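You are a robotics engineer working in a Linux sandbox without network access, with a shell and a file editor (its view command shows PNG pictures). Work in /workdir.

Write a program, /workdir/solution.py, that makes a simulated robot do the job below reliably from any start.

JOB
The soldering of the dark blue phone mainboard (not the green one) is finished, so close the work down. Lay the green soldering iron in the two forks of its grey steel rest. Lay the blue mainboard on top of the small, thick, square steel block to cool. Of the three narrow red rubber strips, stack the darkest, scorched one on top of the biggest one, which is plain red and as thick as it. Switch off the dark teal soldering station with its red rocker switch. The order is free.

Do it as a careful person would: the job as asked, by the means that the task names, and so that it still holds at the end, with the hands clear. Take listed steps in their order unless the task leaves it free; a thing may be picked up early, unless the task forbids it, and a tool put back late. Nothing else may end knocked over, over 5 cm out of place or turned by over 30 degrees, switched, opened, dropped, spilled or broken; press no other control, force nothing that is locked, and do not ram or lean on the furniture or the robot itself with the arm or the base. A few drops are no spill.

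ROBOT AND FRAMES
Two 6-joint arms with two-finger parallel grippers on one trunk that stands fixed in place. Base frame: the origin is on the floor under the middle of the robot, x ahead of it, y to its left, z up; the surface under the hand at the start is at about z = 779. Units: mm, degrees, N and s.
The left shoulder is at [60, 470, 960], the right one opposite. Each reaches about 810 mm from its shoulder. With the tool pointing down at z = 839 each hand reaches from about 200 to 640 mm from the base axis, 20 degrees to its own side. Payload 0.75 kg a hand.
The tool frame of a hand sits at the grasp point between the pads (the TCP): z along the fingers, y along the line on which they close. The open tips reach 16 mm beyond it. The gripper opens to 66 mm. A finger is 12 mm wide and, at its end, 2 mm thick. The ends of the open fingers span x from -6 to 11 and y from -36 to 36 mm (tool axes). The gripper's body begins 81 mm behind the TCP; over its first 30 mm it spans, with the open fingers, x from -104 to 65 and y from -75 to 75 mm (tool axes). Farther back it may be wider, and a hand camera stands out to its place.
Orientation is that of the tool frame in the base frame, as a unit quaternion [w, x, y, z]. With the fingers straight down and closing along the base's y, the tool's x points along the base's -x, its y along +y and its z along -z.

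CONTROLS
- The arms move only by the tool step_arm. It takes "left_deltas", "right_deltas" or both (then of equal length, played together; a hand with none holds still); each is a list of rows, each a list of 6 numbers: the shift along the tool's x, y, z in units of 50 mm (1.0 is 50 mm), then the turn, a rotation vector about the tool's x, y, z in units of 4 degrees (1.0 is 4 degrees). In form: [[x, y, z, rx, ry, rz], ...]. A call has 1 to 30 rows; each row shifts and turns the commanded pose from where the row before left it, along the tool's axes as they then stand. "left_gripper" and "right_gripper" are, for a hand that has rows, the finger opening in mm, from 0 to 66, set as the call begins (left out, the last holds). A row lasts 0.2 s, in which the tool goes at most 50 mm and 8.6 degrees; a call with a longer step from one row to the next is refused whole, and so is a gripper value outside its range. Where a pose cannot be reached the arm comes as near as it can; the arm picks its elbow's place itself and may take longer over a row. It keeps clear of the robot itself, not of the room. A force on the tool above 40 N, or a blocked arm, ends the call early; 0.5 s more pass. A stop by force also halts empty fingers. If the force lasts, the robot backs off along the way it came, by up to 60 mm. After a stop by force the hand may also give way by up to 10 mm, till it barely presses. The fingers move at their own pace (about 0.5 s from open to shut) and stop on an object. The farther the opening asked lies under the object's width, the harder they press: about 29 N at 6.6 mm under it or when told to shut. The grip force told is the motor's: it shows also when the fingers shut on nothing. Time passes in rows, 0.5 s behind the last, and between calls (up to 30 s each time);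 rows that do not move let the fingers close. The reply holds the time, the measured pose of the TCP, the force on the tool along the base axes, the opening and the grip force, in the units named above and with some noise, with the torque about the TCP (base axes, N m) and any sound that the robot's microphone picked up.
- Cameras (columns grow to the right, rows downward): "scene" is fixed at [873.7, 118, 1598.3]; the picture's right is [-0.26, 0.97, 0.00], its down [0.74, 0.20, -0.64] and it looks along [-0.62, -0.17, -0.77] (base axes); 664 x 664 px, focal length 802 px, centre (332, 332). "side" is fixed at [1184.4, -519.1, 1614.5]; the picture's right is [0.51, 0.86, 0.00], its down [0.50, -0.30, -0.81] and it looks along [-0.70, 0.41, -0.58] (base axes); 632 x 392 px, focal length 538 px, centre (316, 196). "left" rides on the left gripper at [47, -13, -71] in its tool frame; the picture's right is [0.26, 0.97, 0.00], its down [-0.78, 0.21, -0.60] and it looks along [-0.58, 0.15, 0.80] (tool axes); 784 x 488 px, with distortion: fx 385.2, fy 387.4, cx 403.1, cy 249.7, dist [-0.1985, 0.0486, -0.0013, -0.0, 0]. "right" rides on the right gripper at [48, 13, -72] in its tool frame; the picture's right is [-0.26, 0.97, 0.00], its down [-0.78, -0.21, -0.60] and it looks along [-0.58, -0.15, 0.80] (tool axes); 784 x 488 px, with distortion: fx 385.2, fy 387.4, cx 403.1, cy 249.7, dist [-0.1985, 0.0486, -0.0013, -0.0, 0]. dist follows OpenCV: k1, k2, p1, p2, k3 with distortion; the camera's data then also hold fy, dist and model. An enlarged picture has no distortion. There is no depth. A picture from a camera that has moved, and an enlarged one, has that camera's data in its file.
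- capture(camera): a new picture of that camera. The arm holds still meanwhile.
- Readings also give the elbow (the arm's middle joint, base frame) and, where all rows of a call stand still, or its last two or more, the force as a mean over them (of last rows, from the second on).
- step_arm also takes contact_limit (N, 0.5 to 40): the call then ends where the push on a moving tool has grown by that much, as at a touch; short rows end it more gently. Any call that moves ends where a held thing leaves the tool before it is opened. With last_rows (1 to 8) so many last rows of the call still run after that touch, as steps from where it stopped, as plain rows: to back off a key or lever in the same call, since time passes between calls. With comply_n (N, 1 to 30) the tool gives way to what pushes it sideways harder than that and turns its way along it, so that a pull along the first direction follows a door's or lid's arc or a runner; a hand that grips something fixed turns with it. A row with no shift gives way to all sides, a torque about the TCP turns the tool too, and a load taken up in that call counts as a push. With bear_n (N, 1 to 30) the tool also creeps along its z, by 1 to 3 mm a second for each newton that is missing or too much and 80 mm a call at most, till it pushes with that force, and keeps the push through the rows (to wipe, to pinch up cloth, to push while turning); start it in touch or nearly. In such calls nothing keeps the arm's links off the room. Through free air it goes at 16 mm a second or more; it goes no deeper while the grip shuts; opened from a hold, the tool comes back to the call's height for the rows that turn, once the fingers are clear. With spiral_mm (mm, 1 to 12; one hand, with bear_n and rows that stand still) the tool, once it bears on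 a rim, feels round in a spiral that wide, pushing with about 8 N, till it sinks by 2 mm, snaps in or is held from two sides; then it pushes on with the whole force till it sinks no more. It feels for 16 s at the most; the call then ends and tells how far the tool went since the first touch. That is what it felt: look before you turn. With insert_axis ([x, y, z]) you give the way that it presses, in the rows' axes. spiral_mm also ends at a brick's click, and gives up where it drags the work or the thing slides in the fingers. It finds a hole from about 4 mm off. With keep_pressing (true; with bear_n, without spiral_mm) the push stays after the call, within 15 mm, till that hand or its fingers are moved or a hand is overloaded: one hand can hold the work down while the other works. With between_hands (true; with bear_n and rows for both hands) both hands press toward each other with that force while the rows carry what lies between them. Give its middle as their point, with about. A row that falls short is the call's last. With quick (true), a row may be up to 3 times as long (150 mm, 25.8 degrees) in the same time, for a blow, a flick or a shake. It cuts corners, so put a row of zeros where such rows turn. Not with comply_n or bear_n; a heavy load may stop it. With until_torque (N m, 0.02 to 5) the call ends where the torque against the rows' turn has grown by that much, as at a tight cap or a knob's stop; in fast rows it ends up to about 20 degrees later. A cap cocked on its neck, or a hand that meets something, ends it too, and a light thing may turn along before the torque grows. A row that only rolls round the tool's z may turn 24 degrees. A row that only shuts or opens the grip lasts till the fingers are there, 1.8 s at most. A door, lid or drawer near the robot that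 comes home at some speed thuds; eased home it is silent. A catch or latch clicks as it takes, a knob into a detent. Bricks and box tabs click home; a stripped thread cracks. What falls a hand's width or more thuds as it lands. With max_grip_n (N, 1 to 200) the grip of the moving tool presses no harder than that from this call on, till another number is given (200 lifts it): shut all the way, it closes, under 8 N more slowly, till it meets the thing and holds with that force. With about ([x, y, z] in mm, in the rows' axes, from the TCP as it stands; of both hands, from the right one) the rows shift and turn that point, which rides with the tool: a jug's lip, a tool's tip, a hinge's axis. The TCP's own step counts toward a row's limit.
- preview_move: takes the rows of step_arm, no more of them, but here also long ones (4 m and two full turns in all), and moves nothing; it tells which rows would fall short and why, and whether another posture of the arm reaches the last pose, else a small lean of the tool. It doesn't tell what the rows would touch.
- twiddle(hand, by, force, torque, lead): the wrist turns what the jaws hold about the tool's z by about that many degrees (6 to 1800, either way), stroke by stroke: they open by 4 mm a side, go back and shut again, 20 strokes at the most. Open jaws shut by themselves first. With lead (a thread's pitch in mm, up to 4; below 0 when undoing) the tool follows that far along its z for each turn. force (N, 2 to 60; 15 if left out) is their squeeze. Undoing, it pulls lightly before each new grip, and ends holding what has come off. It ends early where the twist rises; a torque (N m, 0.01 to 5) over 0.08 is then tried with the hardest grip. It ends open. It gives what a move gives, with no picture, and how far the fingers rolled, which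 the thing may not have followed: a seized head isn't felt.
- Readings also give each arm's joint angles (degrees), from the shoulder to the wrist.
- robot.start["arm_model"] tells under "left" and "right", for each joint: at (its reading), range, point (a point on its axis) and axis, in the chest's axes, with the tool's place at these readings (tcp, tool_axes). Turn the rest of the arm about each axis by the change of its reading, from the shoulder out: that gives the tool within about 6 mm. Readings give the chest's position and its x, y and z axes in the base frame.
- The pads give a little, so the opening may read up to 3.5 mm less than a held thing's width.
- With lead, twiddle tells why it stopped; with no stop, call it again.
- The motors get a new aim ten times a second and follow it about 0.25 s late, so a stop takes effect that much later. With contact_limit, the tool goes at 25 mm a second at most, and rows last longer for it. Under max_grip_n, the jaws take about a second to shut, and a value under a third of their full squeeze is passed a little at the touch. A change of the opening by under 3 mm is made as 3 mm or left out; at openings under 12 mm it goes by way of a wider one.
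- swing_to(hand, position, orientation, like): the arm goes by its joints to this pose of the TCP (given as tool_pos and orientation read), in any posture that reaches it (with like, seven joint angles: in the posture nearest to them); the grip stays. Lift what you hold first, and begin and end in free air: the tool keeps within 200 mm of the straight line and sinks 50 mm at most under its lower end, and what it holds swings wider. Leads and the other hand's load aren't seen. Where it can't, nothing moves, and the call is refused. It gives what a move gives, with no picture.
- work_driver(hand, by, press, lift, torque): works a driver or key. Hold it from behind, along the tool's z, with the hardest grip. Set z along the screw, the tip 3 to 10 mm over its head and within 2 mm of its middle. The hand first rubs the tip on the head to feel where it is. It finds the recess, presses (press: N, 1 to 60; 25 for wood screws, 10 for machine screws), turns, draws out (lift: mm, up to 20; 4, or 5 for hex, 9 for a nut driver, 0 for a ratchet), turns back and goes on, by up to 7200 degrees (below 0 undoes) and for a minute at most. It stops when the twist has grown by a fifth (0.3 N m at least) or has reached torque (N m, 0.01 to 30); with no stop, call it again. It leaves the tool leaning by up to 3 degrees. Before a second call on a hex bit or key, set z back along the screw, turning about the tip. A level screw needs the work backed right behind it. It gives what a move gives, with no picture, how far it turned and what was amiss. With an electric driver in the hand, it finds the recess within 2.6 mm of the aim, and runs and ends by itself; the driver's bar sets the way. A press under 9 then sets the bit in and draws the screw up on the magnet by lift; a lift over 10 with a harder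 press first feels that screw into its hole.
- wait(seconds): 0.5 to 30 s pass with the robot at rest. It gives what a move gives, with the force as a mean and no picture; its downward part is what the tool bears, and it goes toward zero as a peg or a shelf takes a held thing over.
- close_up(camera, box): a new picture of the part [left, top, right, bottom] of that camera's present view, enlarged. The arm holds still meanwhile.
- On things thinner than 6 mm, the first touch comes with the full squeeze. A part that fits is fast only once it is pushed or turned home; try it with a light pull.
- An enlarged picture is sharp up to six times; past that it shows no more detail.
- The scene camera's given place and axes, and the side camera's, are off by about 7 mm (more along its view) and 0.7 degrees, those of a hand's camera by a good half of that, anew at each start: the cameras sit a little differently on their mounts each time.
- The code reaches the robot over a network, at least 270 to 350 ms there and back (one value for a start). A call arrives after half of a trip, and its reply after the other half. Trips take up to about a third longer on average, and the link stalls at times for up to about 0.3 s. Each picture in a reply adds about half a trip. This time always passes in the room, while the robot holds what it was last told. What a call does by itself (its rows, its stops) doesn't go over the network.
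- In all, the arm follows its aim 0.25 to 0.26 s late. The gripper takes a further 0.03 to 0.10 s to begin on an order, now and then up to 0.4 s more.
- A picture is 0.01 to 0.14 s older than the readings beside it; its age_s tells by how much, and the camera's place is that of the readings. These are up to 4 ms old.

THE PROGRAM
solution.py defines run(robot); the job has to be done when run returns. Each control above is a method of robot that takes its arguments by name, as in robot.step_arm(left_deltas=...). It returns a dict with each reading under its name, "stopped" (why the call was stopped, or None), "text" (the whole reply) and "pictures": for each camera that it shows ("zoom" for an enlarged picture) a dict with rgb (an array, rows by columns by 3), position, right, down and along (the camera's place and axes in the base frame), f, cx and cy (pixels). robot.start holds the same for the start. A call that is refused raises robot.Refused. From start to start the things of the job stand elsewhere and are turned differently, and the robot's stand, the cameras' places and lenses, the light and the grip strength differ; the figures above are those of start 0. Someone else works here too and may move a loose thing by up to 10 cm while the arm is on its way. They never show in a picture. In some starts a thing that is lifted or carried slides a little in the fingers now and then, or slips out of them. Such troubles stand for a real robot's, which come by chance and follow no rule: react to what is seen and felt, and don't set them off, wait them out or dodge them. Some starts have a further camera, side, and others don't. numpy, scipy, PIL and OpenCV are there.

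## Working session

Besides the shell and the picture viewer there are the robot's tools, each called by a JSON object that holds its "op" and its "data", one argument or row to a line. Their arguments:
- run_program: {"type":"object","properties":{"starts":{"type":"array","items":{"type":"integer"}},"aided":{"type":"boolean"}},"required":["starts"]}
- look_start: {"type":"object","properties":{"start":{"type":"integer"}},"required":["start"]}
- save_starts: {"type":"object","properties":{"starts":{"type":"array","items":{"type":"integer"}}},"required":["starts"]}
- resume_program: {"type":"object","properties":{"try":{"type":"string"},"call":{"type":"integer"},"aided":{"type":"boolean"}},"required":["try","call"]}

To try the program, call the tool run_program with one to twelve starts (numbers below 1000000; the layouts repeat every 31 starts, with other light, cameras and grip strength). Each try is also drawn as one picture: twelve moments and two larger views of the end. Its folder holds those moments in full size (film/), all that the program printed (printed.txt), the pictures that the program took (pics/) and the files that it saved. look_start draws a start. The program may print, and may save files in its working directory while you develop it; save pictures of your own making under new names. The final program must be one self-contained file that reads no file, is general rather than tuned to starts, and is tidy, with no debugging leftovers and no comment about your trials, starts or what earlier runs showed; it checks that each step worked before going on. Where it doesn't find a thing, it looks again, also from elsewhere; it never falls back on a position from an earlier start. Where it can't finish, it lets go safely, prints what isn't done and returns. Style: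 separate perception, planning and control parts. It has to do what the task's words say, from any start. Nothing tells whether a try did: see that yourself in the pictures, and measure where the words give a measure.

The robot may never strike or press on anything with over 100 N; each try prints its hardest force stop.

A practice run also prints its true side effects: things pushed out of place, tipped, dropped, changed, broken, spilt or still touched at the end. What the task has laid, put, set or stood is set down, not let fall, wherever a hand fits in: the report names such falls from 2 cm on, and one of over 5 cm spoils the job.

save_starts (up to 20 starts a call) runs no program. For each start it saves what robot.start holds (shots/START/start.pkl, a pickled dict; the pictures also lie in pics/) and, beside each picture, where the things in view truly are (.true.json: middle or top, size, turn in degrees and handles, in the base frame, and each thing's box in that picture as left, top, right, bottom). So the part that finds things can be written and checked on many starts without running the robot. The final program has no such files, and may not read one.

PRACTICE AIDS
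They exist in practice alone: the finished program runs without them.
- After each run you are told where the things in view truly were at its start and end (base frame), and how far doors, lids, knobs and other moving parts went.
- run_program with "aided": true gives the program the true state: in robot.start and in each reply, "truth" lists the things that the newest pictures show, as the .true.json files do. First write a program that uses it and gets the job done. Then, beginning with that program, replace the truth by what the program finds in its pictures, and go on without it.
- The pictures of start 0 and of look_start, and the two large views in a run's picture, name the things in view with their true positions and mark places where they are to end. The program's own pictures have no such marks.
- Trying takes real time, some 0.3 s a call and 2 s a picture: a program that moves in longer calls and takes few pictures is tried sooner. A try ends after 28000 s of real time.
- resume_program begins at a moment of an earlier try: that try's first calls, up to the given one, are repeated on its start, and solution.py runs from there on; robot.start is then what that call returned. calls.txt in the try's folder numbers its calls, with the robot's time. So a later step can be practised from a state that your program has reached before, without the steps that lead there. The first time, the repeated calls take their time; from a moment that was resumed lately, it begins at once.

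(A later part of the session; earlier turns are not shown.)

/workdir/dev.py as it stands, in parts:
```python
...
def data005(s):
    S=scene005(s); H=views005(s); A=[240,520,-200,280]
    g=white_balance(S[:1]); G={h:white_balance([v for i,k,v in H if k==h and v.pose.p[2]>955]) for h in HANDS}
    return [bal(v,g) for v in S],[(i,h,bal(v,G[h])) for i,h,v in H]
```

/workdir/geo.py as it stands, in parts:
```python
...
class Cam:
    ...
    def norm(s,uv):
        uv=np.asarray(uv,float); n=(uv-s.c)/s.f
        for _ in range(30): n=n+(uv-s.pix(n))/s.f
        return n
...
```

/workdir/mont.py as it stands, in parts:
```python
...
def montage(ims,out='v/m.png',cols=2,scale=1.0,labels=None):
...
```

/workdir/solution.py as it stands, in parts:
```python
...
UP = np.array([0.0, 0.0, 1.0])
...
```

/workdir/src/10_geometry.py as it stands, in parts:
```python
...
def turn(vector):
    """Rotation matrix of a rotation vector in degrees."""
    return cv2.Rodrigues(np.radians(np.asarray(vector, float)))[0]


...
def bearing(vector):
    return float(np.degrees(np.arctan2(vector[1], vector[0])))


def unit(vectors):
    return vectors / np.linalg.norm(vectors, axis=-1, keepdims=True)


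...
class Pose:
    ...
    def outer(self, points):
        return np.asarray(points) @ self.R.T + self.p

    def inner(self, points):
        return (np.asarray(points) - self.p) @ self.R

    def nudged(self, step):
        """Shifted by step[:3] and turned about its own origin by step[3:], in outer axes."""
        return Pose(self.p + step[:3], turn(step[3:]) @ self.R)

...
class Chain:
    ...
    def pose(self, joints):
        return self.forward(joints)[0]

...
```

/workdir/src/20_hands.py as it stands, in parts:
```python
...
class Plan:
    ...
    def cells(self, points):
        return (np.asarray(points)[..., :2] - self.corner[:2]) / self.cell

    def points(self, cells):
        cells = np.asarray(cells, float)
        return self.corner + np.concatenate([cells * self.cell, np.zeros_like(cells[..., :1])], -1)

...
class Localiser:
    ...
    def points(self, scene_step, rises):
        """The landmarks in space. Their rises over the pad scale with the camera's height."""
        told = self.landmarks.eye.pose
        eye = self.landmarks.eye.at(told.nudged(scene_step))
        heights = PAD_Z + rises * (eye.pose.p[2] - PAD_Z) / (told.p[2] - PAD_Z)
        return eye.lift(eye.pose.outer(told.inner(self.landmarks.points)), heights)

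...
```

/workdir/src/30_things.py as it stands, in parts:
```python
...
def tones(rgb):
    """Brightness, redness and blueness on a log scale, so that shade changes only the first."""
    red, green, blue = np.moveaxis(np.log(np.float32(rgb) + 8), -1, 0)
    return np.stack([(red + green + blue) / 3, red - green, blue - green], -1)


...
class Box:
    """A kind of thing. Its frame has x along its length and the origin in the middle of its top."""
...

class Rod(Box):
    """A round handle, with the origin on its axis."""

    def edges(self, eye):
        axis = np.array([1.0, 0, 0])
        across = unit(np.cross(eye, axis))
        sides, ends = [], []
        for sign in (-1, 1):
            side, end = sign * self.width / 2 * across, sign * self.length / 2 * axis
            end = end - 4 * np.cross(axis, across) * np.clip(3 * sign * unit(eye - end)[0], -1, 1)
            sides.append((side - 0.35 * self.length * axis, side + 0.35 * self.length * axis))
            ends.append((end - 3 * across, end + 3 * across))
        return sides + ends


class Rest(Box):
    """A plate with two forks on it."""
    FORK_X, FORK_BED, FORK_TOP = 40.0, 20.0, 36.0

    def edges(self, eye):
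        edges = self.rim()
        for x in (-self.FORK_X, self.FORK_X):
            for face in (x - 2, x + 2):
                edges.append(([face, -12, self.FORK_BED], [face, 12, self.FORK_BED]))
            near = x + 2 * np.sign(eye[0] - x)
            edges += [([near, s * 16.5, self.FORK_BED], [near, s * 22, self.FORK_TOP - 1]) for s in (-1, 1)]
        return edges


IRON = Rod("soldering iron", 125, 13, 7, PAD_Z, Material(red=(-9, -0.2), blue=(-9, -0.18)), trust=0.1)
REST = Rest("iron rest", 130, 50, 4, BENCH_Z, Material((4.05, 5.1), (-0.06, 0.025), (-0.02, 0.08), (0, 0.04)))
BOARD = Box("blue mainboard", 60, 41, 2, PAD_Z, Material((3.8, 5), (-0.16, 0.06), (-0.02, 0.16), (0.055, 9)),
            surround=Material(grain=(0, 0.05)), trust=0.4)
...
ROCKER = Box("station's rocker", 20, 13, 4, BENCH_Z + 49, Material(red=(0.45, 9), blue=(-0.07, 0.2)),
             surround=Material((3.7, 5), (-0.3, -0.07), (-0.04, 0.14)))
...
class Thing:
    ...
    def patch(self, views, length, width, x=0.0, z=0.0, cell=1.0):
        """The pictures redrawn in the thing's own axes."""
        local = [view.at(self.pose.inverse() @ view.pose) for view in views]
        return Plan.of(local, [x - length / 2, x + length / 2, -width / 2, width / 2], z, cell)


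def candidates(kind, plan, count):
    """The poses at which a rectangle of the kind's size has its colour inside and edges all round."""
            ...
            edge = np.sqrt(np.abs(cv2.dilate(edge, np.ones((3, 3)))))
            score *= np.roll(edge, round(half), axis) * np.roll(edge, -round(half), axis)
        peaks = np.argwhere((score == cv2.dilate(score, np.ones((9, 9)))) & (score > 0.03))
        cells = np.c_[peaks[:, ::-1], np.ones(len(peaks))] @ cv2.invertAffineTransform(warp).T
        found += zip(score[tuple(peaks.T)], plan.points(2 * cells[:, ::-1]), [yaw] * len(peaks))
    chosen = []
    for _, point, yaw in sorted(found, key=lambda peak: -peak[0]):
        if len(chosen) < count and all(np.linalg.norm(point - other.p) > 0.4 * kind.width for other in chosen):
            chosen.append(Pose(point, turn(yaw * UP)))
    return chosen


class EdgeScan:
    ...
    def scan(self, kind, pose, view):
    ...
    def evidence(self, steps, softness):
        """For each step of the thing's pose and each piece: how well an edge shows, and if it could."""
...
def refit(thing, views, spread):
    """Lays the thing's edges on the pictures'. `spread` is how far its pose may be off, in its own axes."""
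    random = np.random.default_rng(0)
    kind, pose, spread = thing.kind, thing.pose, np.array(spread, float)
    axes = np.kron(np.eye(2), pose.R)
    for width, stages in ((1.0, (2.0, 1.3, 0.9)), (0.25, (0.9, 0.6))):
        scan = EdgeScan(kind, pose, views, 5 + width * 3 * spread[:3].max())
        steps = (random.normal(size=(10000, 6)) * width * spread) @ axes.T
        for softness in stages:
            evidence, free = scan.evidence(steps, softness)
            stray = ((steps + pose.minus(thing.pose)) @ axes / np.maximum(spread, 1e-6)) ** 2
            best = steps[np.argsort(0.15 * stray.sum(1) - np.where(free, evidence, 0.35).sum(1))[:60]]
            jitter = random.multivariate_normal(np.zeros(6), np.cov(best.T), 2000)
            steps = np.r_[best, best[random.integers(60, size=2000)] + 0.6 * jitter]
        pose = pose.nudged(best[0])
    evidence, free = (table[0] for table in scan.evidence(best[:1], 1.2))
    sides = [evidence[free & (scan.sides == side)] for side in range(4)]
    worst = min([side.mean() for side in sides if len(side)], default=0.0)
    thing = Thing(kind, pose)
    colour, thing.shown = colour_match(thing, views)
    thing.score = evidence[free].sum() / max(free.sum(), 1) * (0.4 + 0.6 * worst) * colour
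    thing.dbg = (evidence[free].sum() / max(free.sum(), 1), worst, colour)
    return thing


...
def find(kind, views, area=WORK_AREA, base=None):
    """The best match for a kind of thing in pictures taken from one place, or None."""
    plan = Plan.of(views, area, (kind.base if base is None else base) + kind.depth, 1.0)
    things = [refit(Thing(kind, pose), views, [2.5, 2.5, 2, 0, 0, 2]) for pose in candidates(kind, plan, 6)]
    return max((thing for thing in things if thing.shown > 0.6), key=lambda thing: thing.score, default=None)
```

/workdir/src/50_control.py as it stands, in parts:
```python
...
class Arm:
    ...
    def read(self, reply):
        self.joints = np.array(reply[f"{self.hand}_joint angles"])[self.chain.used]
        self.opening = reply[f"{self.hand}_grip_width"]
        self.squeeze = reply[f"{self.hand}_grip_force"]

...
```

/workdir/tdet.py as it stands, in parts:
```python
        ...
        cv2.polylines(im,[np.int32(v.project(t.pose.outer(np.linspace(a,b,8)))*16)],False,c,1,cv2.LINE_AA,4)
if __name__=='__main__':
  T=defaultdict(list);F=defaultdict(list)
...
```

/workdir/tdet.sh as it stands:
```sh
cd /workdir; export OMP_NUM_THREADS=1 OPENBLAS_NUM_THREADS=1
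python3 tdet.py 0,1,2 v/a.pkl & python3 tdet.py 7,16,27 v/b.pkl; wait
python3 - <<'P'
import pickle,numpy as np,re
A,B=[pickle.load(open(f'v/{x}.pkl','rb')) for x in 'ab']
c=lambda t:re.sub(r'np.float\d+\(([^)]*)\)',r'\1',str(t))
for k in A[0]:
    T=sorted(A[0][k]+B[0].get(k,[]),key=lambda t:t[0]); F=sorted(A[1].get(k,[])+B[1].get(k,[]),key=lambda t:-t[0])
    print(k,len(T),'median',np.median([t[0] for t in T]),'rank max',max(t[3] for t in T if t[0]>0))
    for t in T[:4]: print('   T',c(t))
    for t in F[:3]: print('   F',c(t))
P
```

View /workdir/v/m.png

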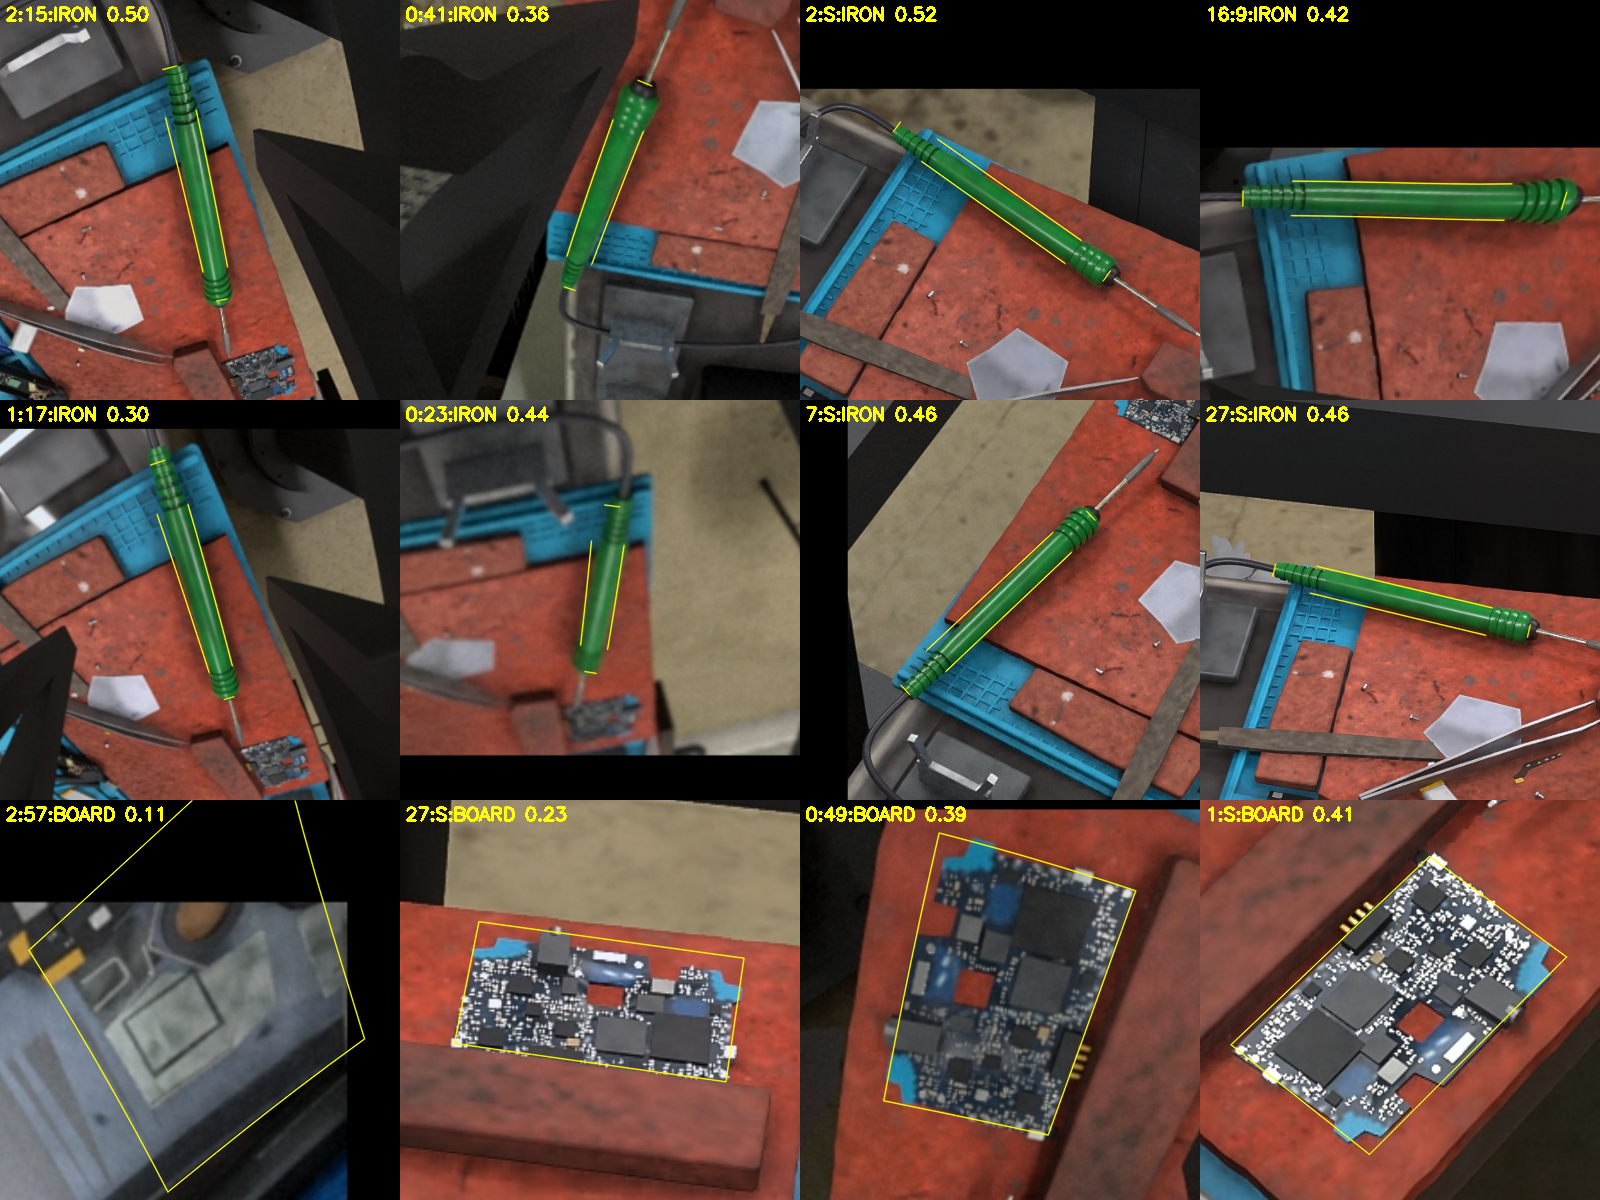

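```bash
cd /workdir && python3 - <<'E'
s=open('src/30_things.py').read()
a=s.index("class Rod(Box):"); b=s.index("class Rest(Box):")
s=s[:a]+'''class Handle(Box):
    """Round and tapering, with the origin on its axis and the thick end toward +x."""

    def edges(self, eye):
        axis = np.array([1.0, 0, 0])
        across = unit(np.cross(eye, axis))
        edges = [(-40 * axis + s * 5.7 * across, 44 * axis + s * 7.0 * across) for s in (-1, 1)]
        for sign, radius in ((-1, 3.0), (1, 5.0)):
            end = sign * self.length / 2 * axis
            end = end - radius * np.cross(axis, across) * np.clip(3 * sign * unit(eye - end)[0], -1, 1)
            edges.append((end - 3 * across, end + 3 * across))
        return edges


class Board(Box):
    """Straight along one side, notched along the other."""

    def edges(self, eye):
        lines = [[(-30, -20.5), (30, -20.5)], [(30, -20), (30, 10)], [(-30.4, -20), (-28.4, 13)], [(-8, 20.3), (11, 20.3)],
                 [(17, 17.5), (26, 17.5)], [(-24, 20.5), (-15, 20.5)]]
        return [([*a, 0], [*b, 0]) for a, b in lines]


'''+s[b:]
s=s.replace('IRON = Rod("soldering iron", 125, 13','IRON = Handle("soldering iron", 127, 13').replace('BOARD = Box(','BOARD = Board(')
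s=s.replace('''    evidence, free = (table[0] for table in scan.evidence(best[:1], 1.2))
    sides = [evidence[free & (scan.sides == side)] for side in range(4)]
''','''    evidence, free = (table[0] for table in scan.evidence(best[:1], 1.2))
    lenient = scan.evidence(best[:1], 2.0)[0][0]
    sides = [lenient[free & (scan.sides == side)] for side in range(4)]
''')
s=s.replace('''    things = [refit(Thing(kind, pose), views, [2.5, 2.5, 2, 0, 0, 2]) for pose in candidates(kind, plan, 6)]
    return max((thing for thing in things if thing.shown > 0.6)''','''    things = [refit(Thing(kind, pose), views, [2.5, 2.5, 2, 0, 0, 2]) for pose in candidates(kind, plan, 6)]
    return max((thing for thing in things if thing.shown > 0.6)''')
s=s.replace('''            chosen.append(Pose(point, turn(yaw * UP)))
    return chosen
''','''            chosen.append(Pose(point, turn(yaw * UP)))
    return chosen + [pose.nudged(np.r_[0, 0, 0, 180 * UP]) for pose in chosen if isinstance(kind, (Handle, Board))]
''')
s+='''

def rocker_marks(rocker, view):
    """Where the camera sees the white O and I on the rocker, at the rocker's height, or None."""
    plan = rocker.patch([view], 44, 44, cell=0.25)
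    _, red, _ = cv2.split(tones(plan.rgb))
    body = np.uint8((red > 0.5) & plan.seen)
    count, labels, stats, _ = cv2.connectedComponentsWithStats(body)
    if count < 2:
        return None
    hull = cv2.convexHull(cv2.findNonZero(np.uint8(labels == 1 + stats[1:, cv2.CC_STAT_AREA].argmax())))
    face = cv2.erode(cv2.fillConvexPoly(np.zeros_like(body), hull, 1), np.ones((9, 9))) > 0
    if face.sum() < 1500:
        return None
    green = cv2.GaussianBlur(np.float32(plan.rgb[..., 1]), (0, 0), 1.0)
    white = face * (green - cv2.morphologyEx(green, cv2.MORPH_OPEN, np.ones((27, 27))))
    count, labels, stats, centres = cv2.connectedComponentsWithStats(np.uint8(white > 0.4 * white.max()))
    if count < 3:
        return None
    ring, bar = 1 + np.argsort(-stats[1:, cv2.CC_STAT_AREA])[:2]
    marks = plan.points(centres[[ring, bar], ::-1])
    return rocker.pose.outer(marks) if 5 < np.linalg.norm(marks[0] - marks[1]) < 11 else None
'''
open('src/30_things.py','w').write(s)
E
sed -i 's/rank max.,max(t\[3\] for/rank max'"'"',max(t[3]%6 for/' tdet.sh; sh tdet.sh | grep -A7 -E "^(sold|blue)"
cat > trock.py <<'E'
exec(open('tdet.py').read().split("if __name__")[0])
ims=[]
for s in (0,1,2,7,16,27):
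    S,H=data005(s); r=find(ROCKER,S); print(s,r.pose.p,round(r.score,2))
    for i,vs in [('S',S[-1:])]+[(i,[v]) for i,h,v in H if i in(29,31,33)]:
        m=rocker_marks(r,vs[0]); p=r.patch(vs,44,44,cell=0.25); im=p.rgb[...,::-1].copy()
        if m is not None:
            for q,c in zip(p.cells(r.pose.inner(m)),[(0,255,0),(255,0,0)]): cv2.circle(im,(int(q[1]),int(q[0])),3,c,-1)
            print('   ',i,m[0],round(bearing(m[1]-m[0])),np.linalg.norm(m[1]-m[0]).round(1),vs[0].pose.p)
        ims.append(im)
montage(ims,cols=8)
E
python3 trock.py
```

```text
soldering iron 37 median 0.62 rank max 5
   T (0.22, 1, 37, 10, [0.58, 0.05, 0.89], [4, 7, 0], 0.89)
   T (0.33, 7, 51, 0, [0.8, 0.06, 0.95], [1, 4, -2], 1.0)
   T (0.33, 16, 51, 0, [0.8, 0.05, 0.95], [2, 2, -3], 1.0)
   T (0.34, 1, 41, 0, [0.76, 0.09, 0.99], [2, 2, -2], 1.0)
   F (0.84, 1, 15, [0.89, 0.9, 1.0], [3, 8, -5])
   F (0.8, 2, 23, [0.85, 0.89, 1.0], [0, 8, -2])
   F (0.63, 1, 51, [0.76, 0.79, 0.94], [0, -13, -2])
--
blue mainboard 28 median 0.62 rank max 3
   T (0.35, 27, 'S', 6, [0.69, 0.54, 0.7], [-2, 0, 0], 1.0)
   T (0.41, 27, 23, 3, [0.9, 0.87, 0.49], [-1, -1, -1], 1.0)
   T (0.42, 1, 23, 1, [0.9, 0.87, 0.5], [0, 0, -1], 1.0)
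   T (0.49, 16, 'S', 0, [0.79, 0.7, 0.75], [-3, 0, 3], 1.0)
   F (0.22, 27, 51, [0.73, 0.38, 0.47], [119, 134, -1])
   F (0.19, 0, 'S', [0.66, 0.33, 0.48], [60, 174, 0])
   F (0.18, 1, 'S', [0.59, 0.31, 0.51], [57, 173, 1])
0 [ 607.3 -122.5  833.4] 0.7
    S [ 602.3 -122.2  833.4] 3 7.8 [ 879.7  114.1 1599.4]
1 [ 553.9 -165.1  833.3] 0.55
    S [ 554.4 -166.   833.3] 13 5.9 [-104.6  395.3 1527.1]
    31 [ 555.8 -165.8  833.3] -5 5.5 [ 438.2 -208.7  950.9]
    33 [ 555.4 -166.3  833.3] -9 5.5 [ 459.1 -209.7  912.3]
2 [ 556.4 -116.8  833. ] 0.51
    S [ 551.7 -119.   833. ] 4 7.8 [ 907.5  294.4 1946.5]
    29 [ 554.7 -116.8  833. ] -6 6.3 [ 399.8 -205.9 1029.5]
    31 [ 561.  -117.1  833. ] -177 5.3 [ 441.8 -223.3  953.2]
7 [ 564.1 -166.5  833.6] 0.86
    S [ 561.4 -166.   833.6] -6 7.3 [ 563.2 -515.5 1605. ]
    29 [ 562.2 -166.4  833.6] -2 5.9 [ 412.  -192.6 1018.6]
    31 [ 565.6 -169.8  833.6] -6 5.9 [ 457.8 -210.5  946.6]
    33 [ 565.6 -168.9  833.6] -9 5.8 [ 480.6 -211.5  908.3]
16 [ 550.2 -111.4  834. ] 0.53
    S [ 551.2 -115.6  834. ] 12 5.8 [-190.4  370.8 1517.9]
    29 [ 550.9 -114.7  834. ] -6 6.0 [ 405.4 -194.8 1018.9]
    31 [ 556.3 -122.9  834. ] -13 6.1 [ 450.4 -214.9  947.6]
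27 [ 561.9 -119.1  832.7] 0.75
    S [ 554.5 -119.5  832.7] 3 8.6 [1236.3  146.6 1667. ]
    31 [ 556.3 -110.4  832.7] -11 6.1 [ 442.8 -210.3  952.5]
```

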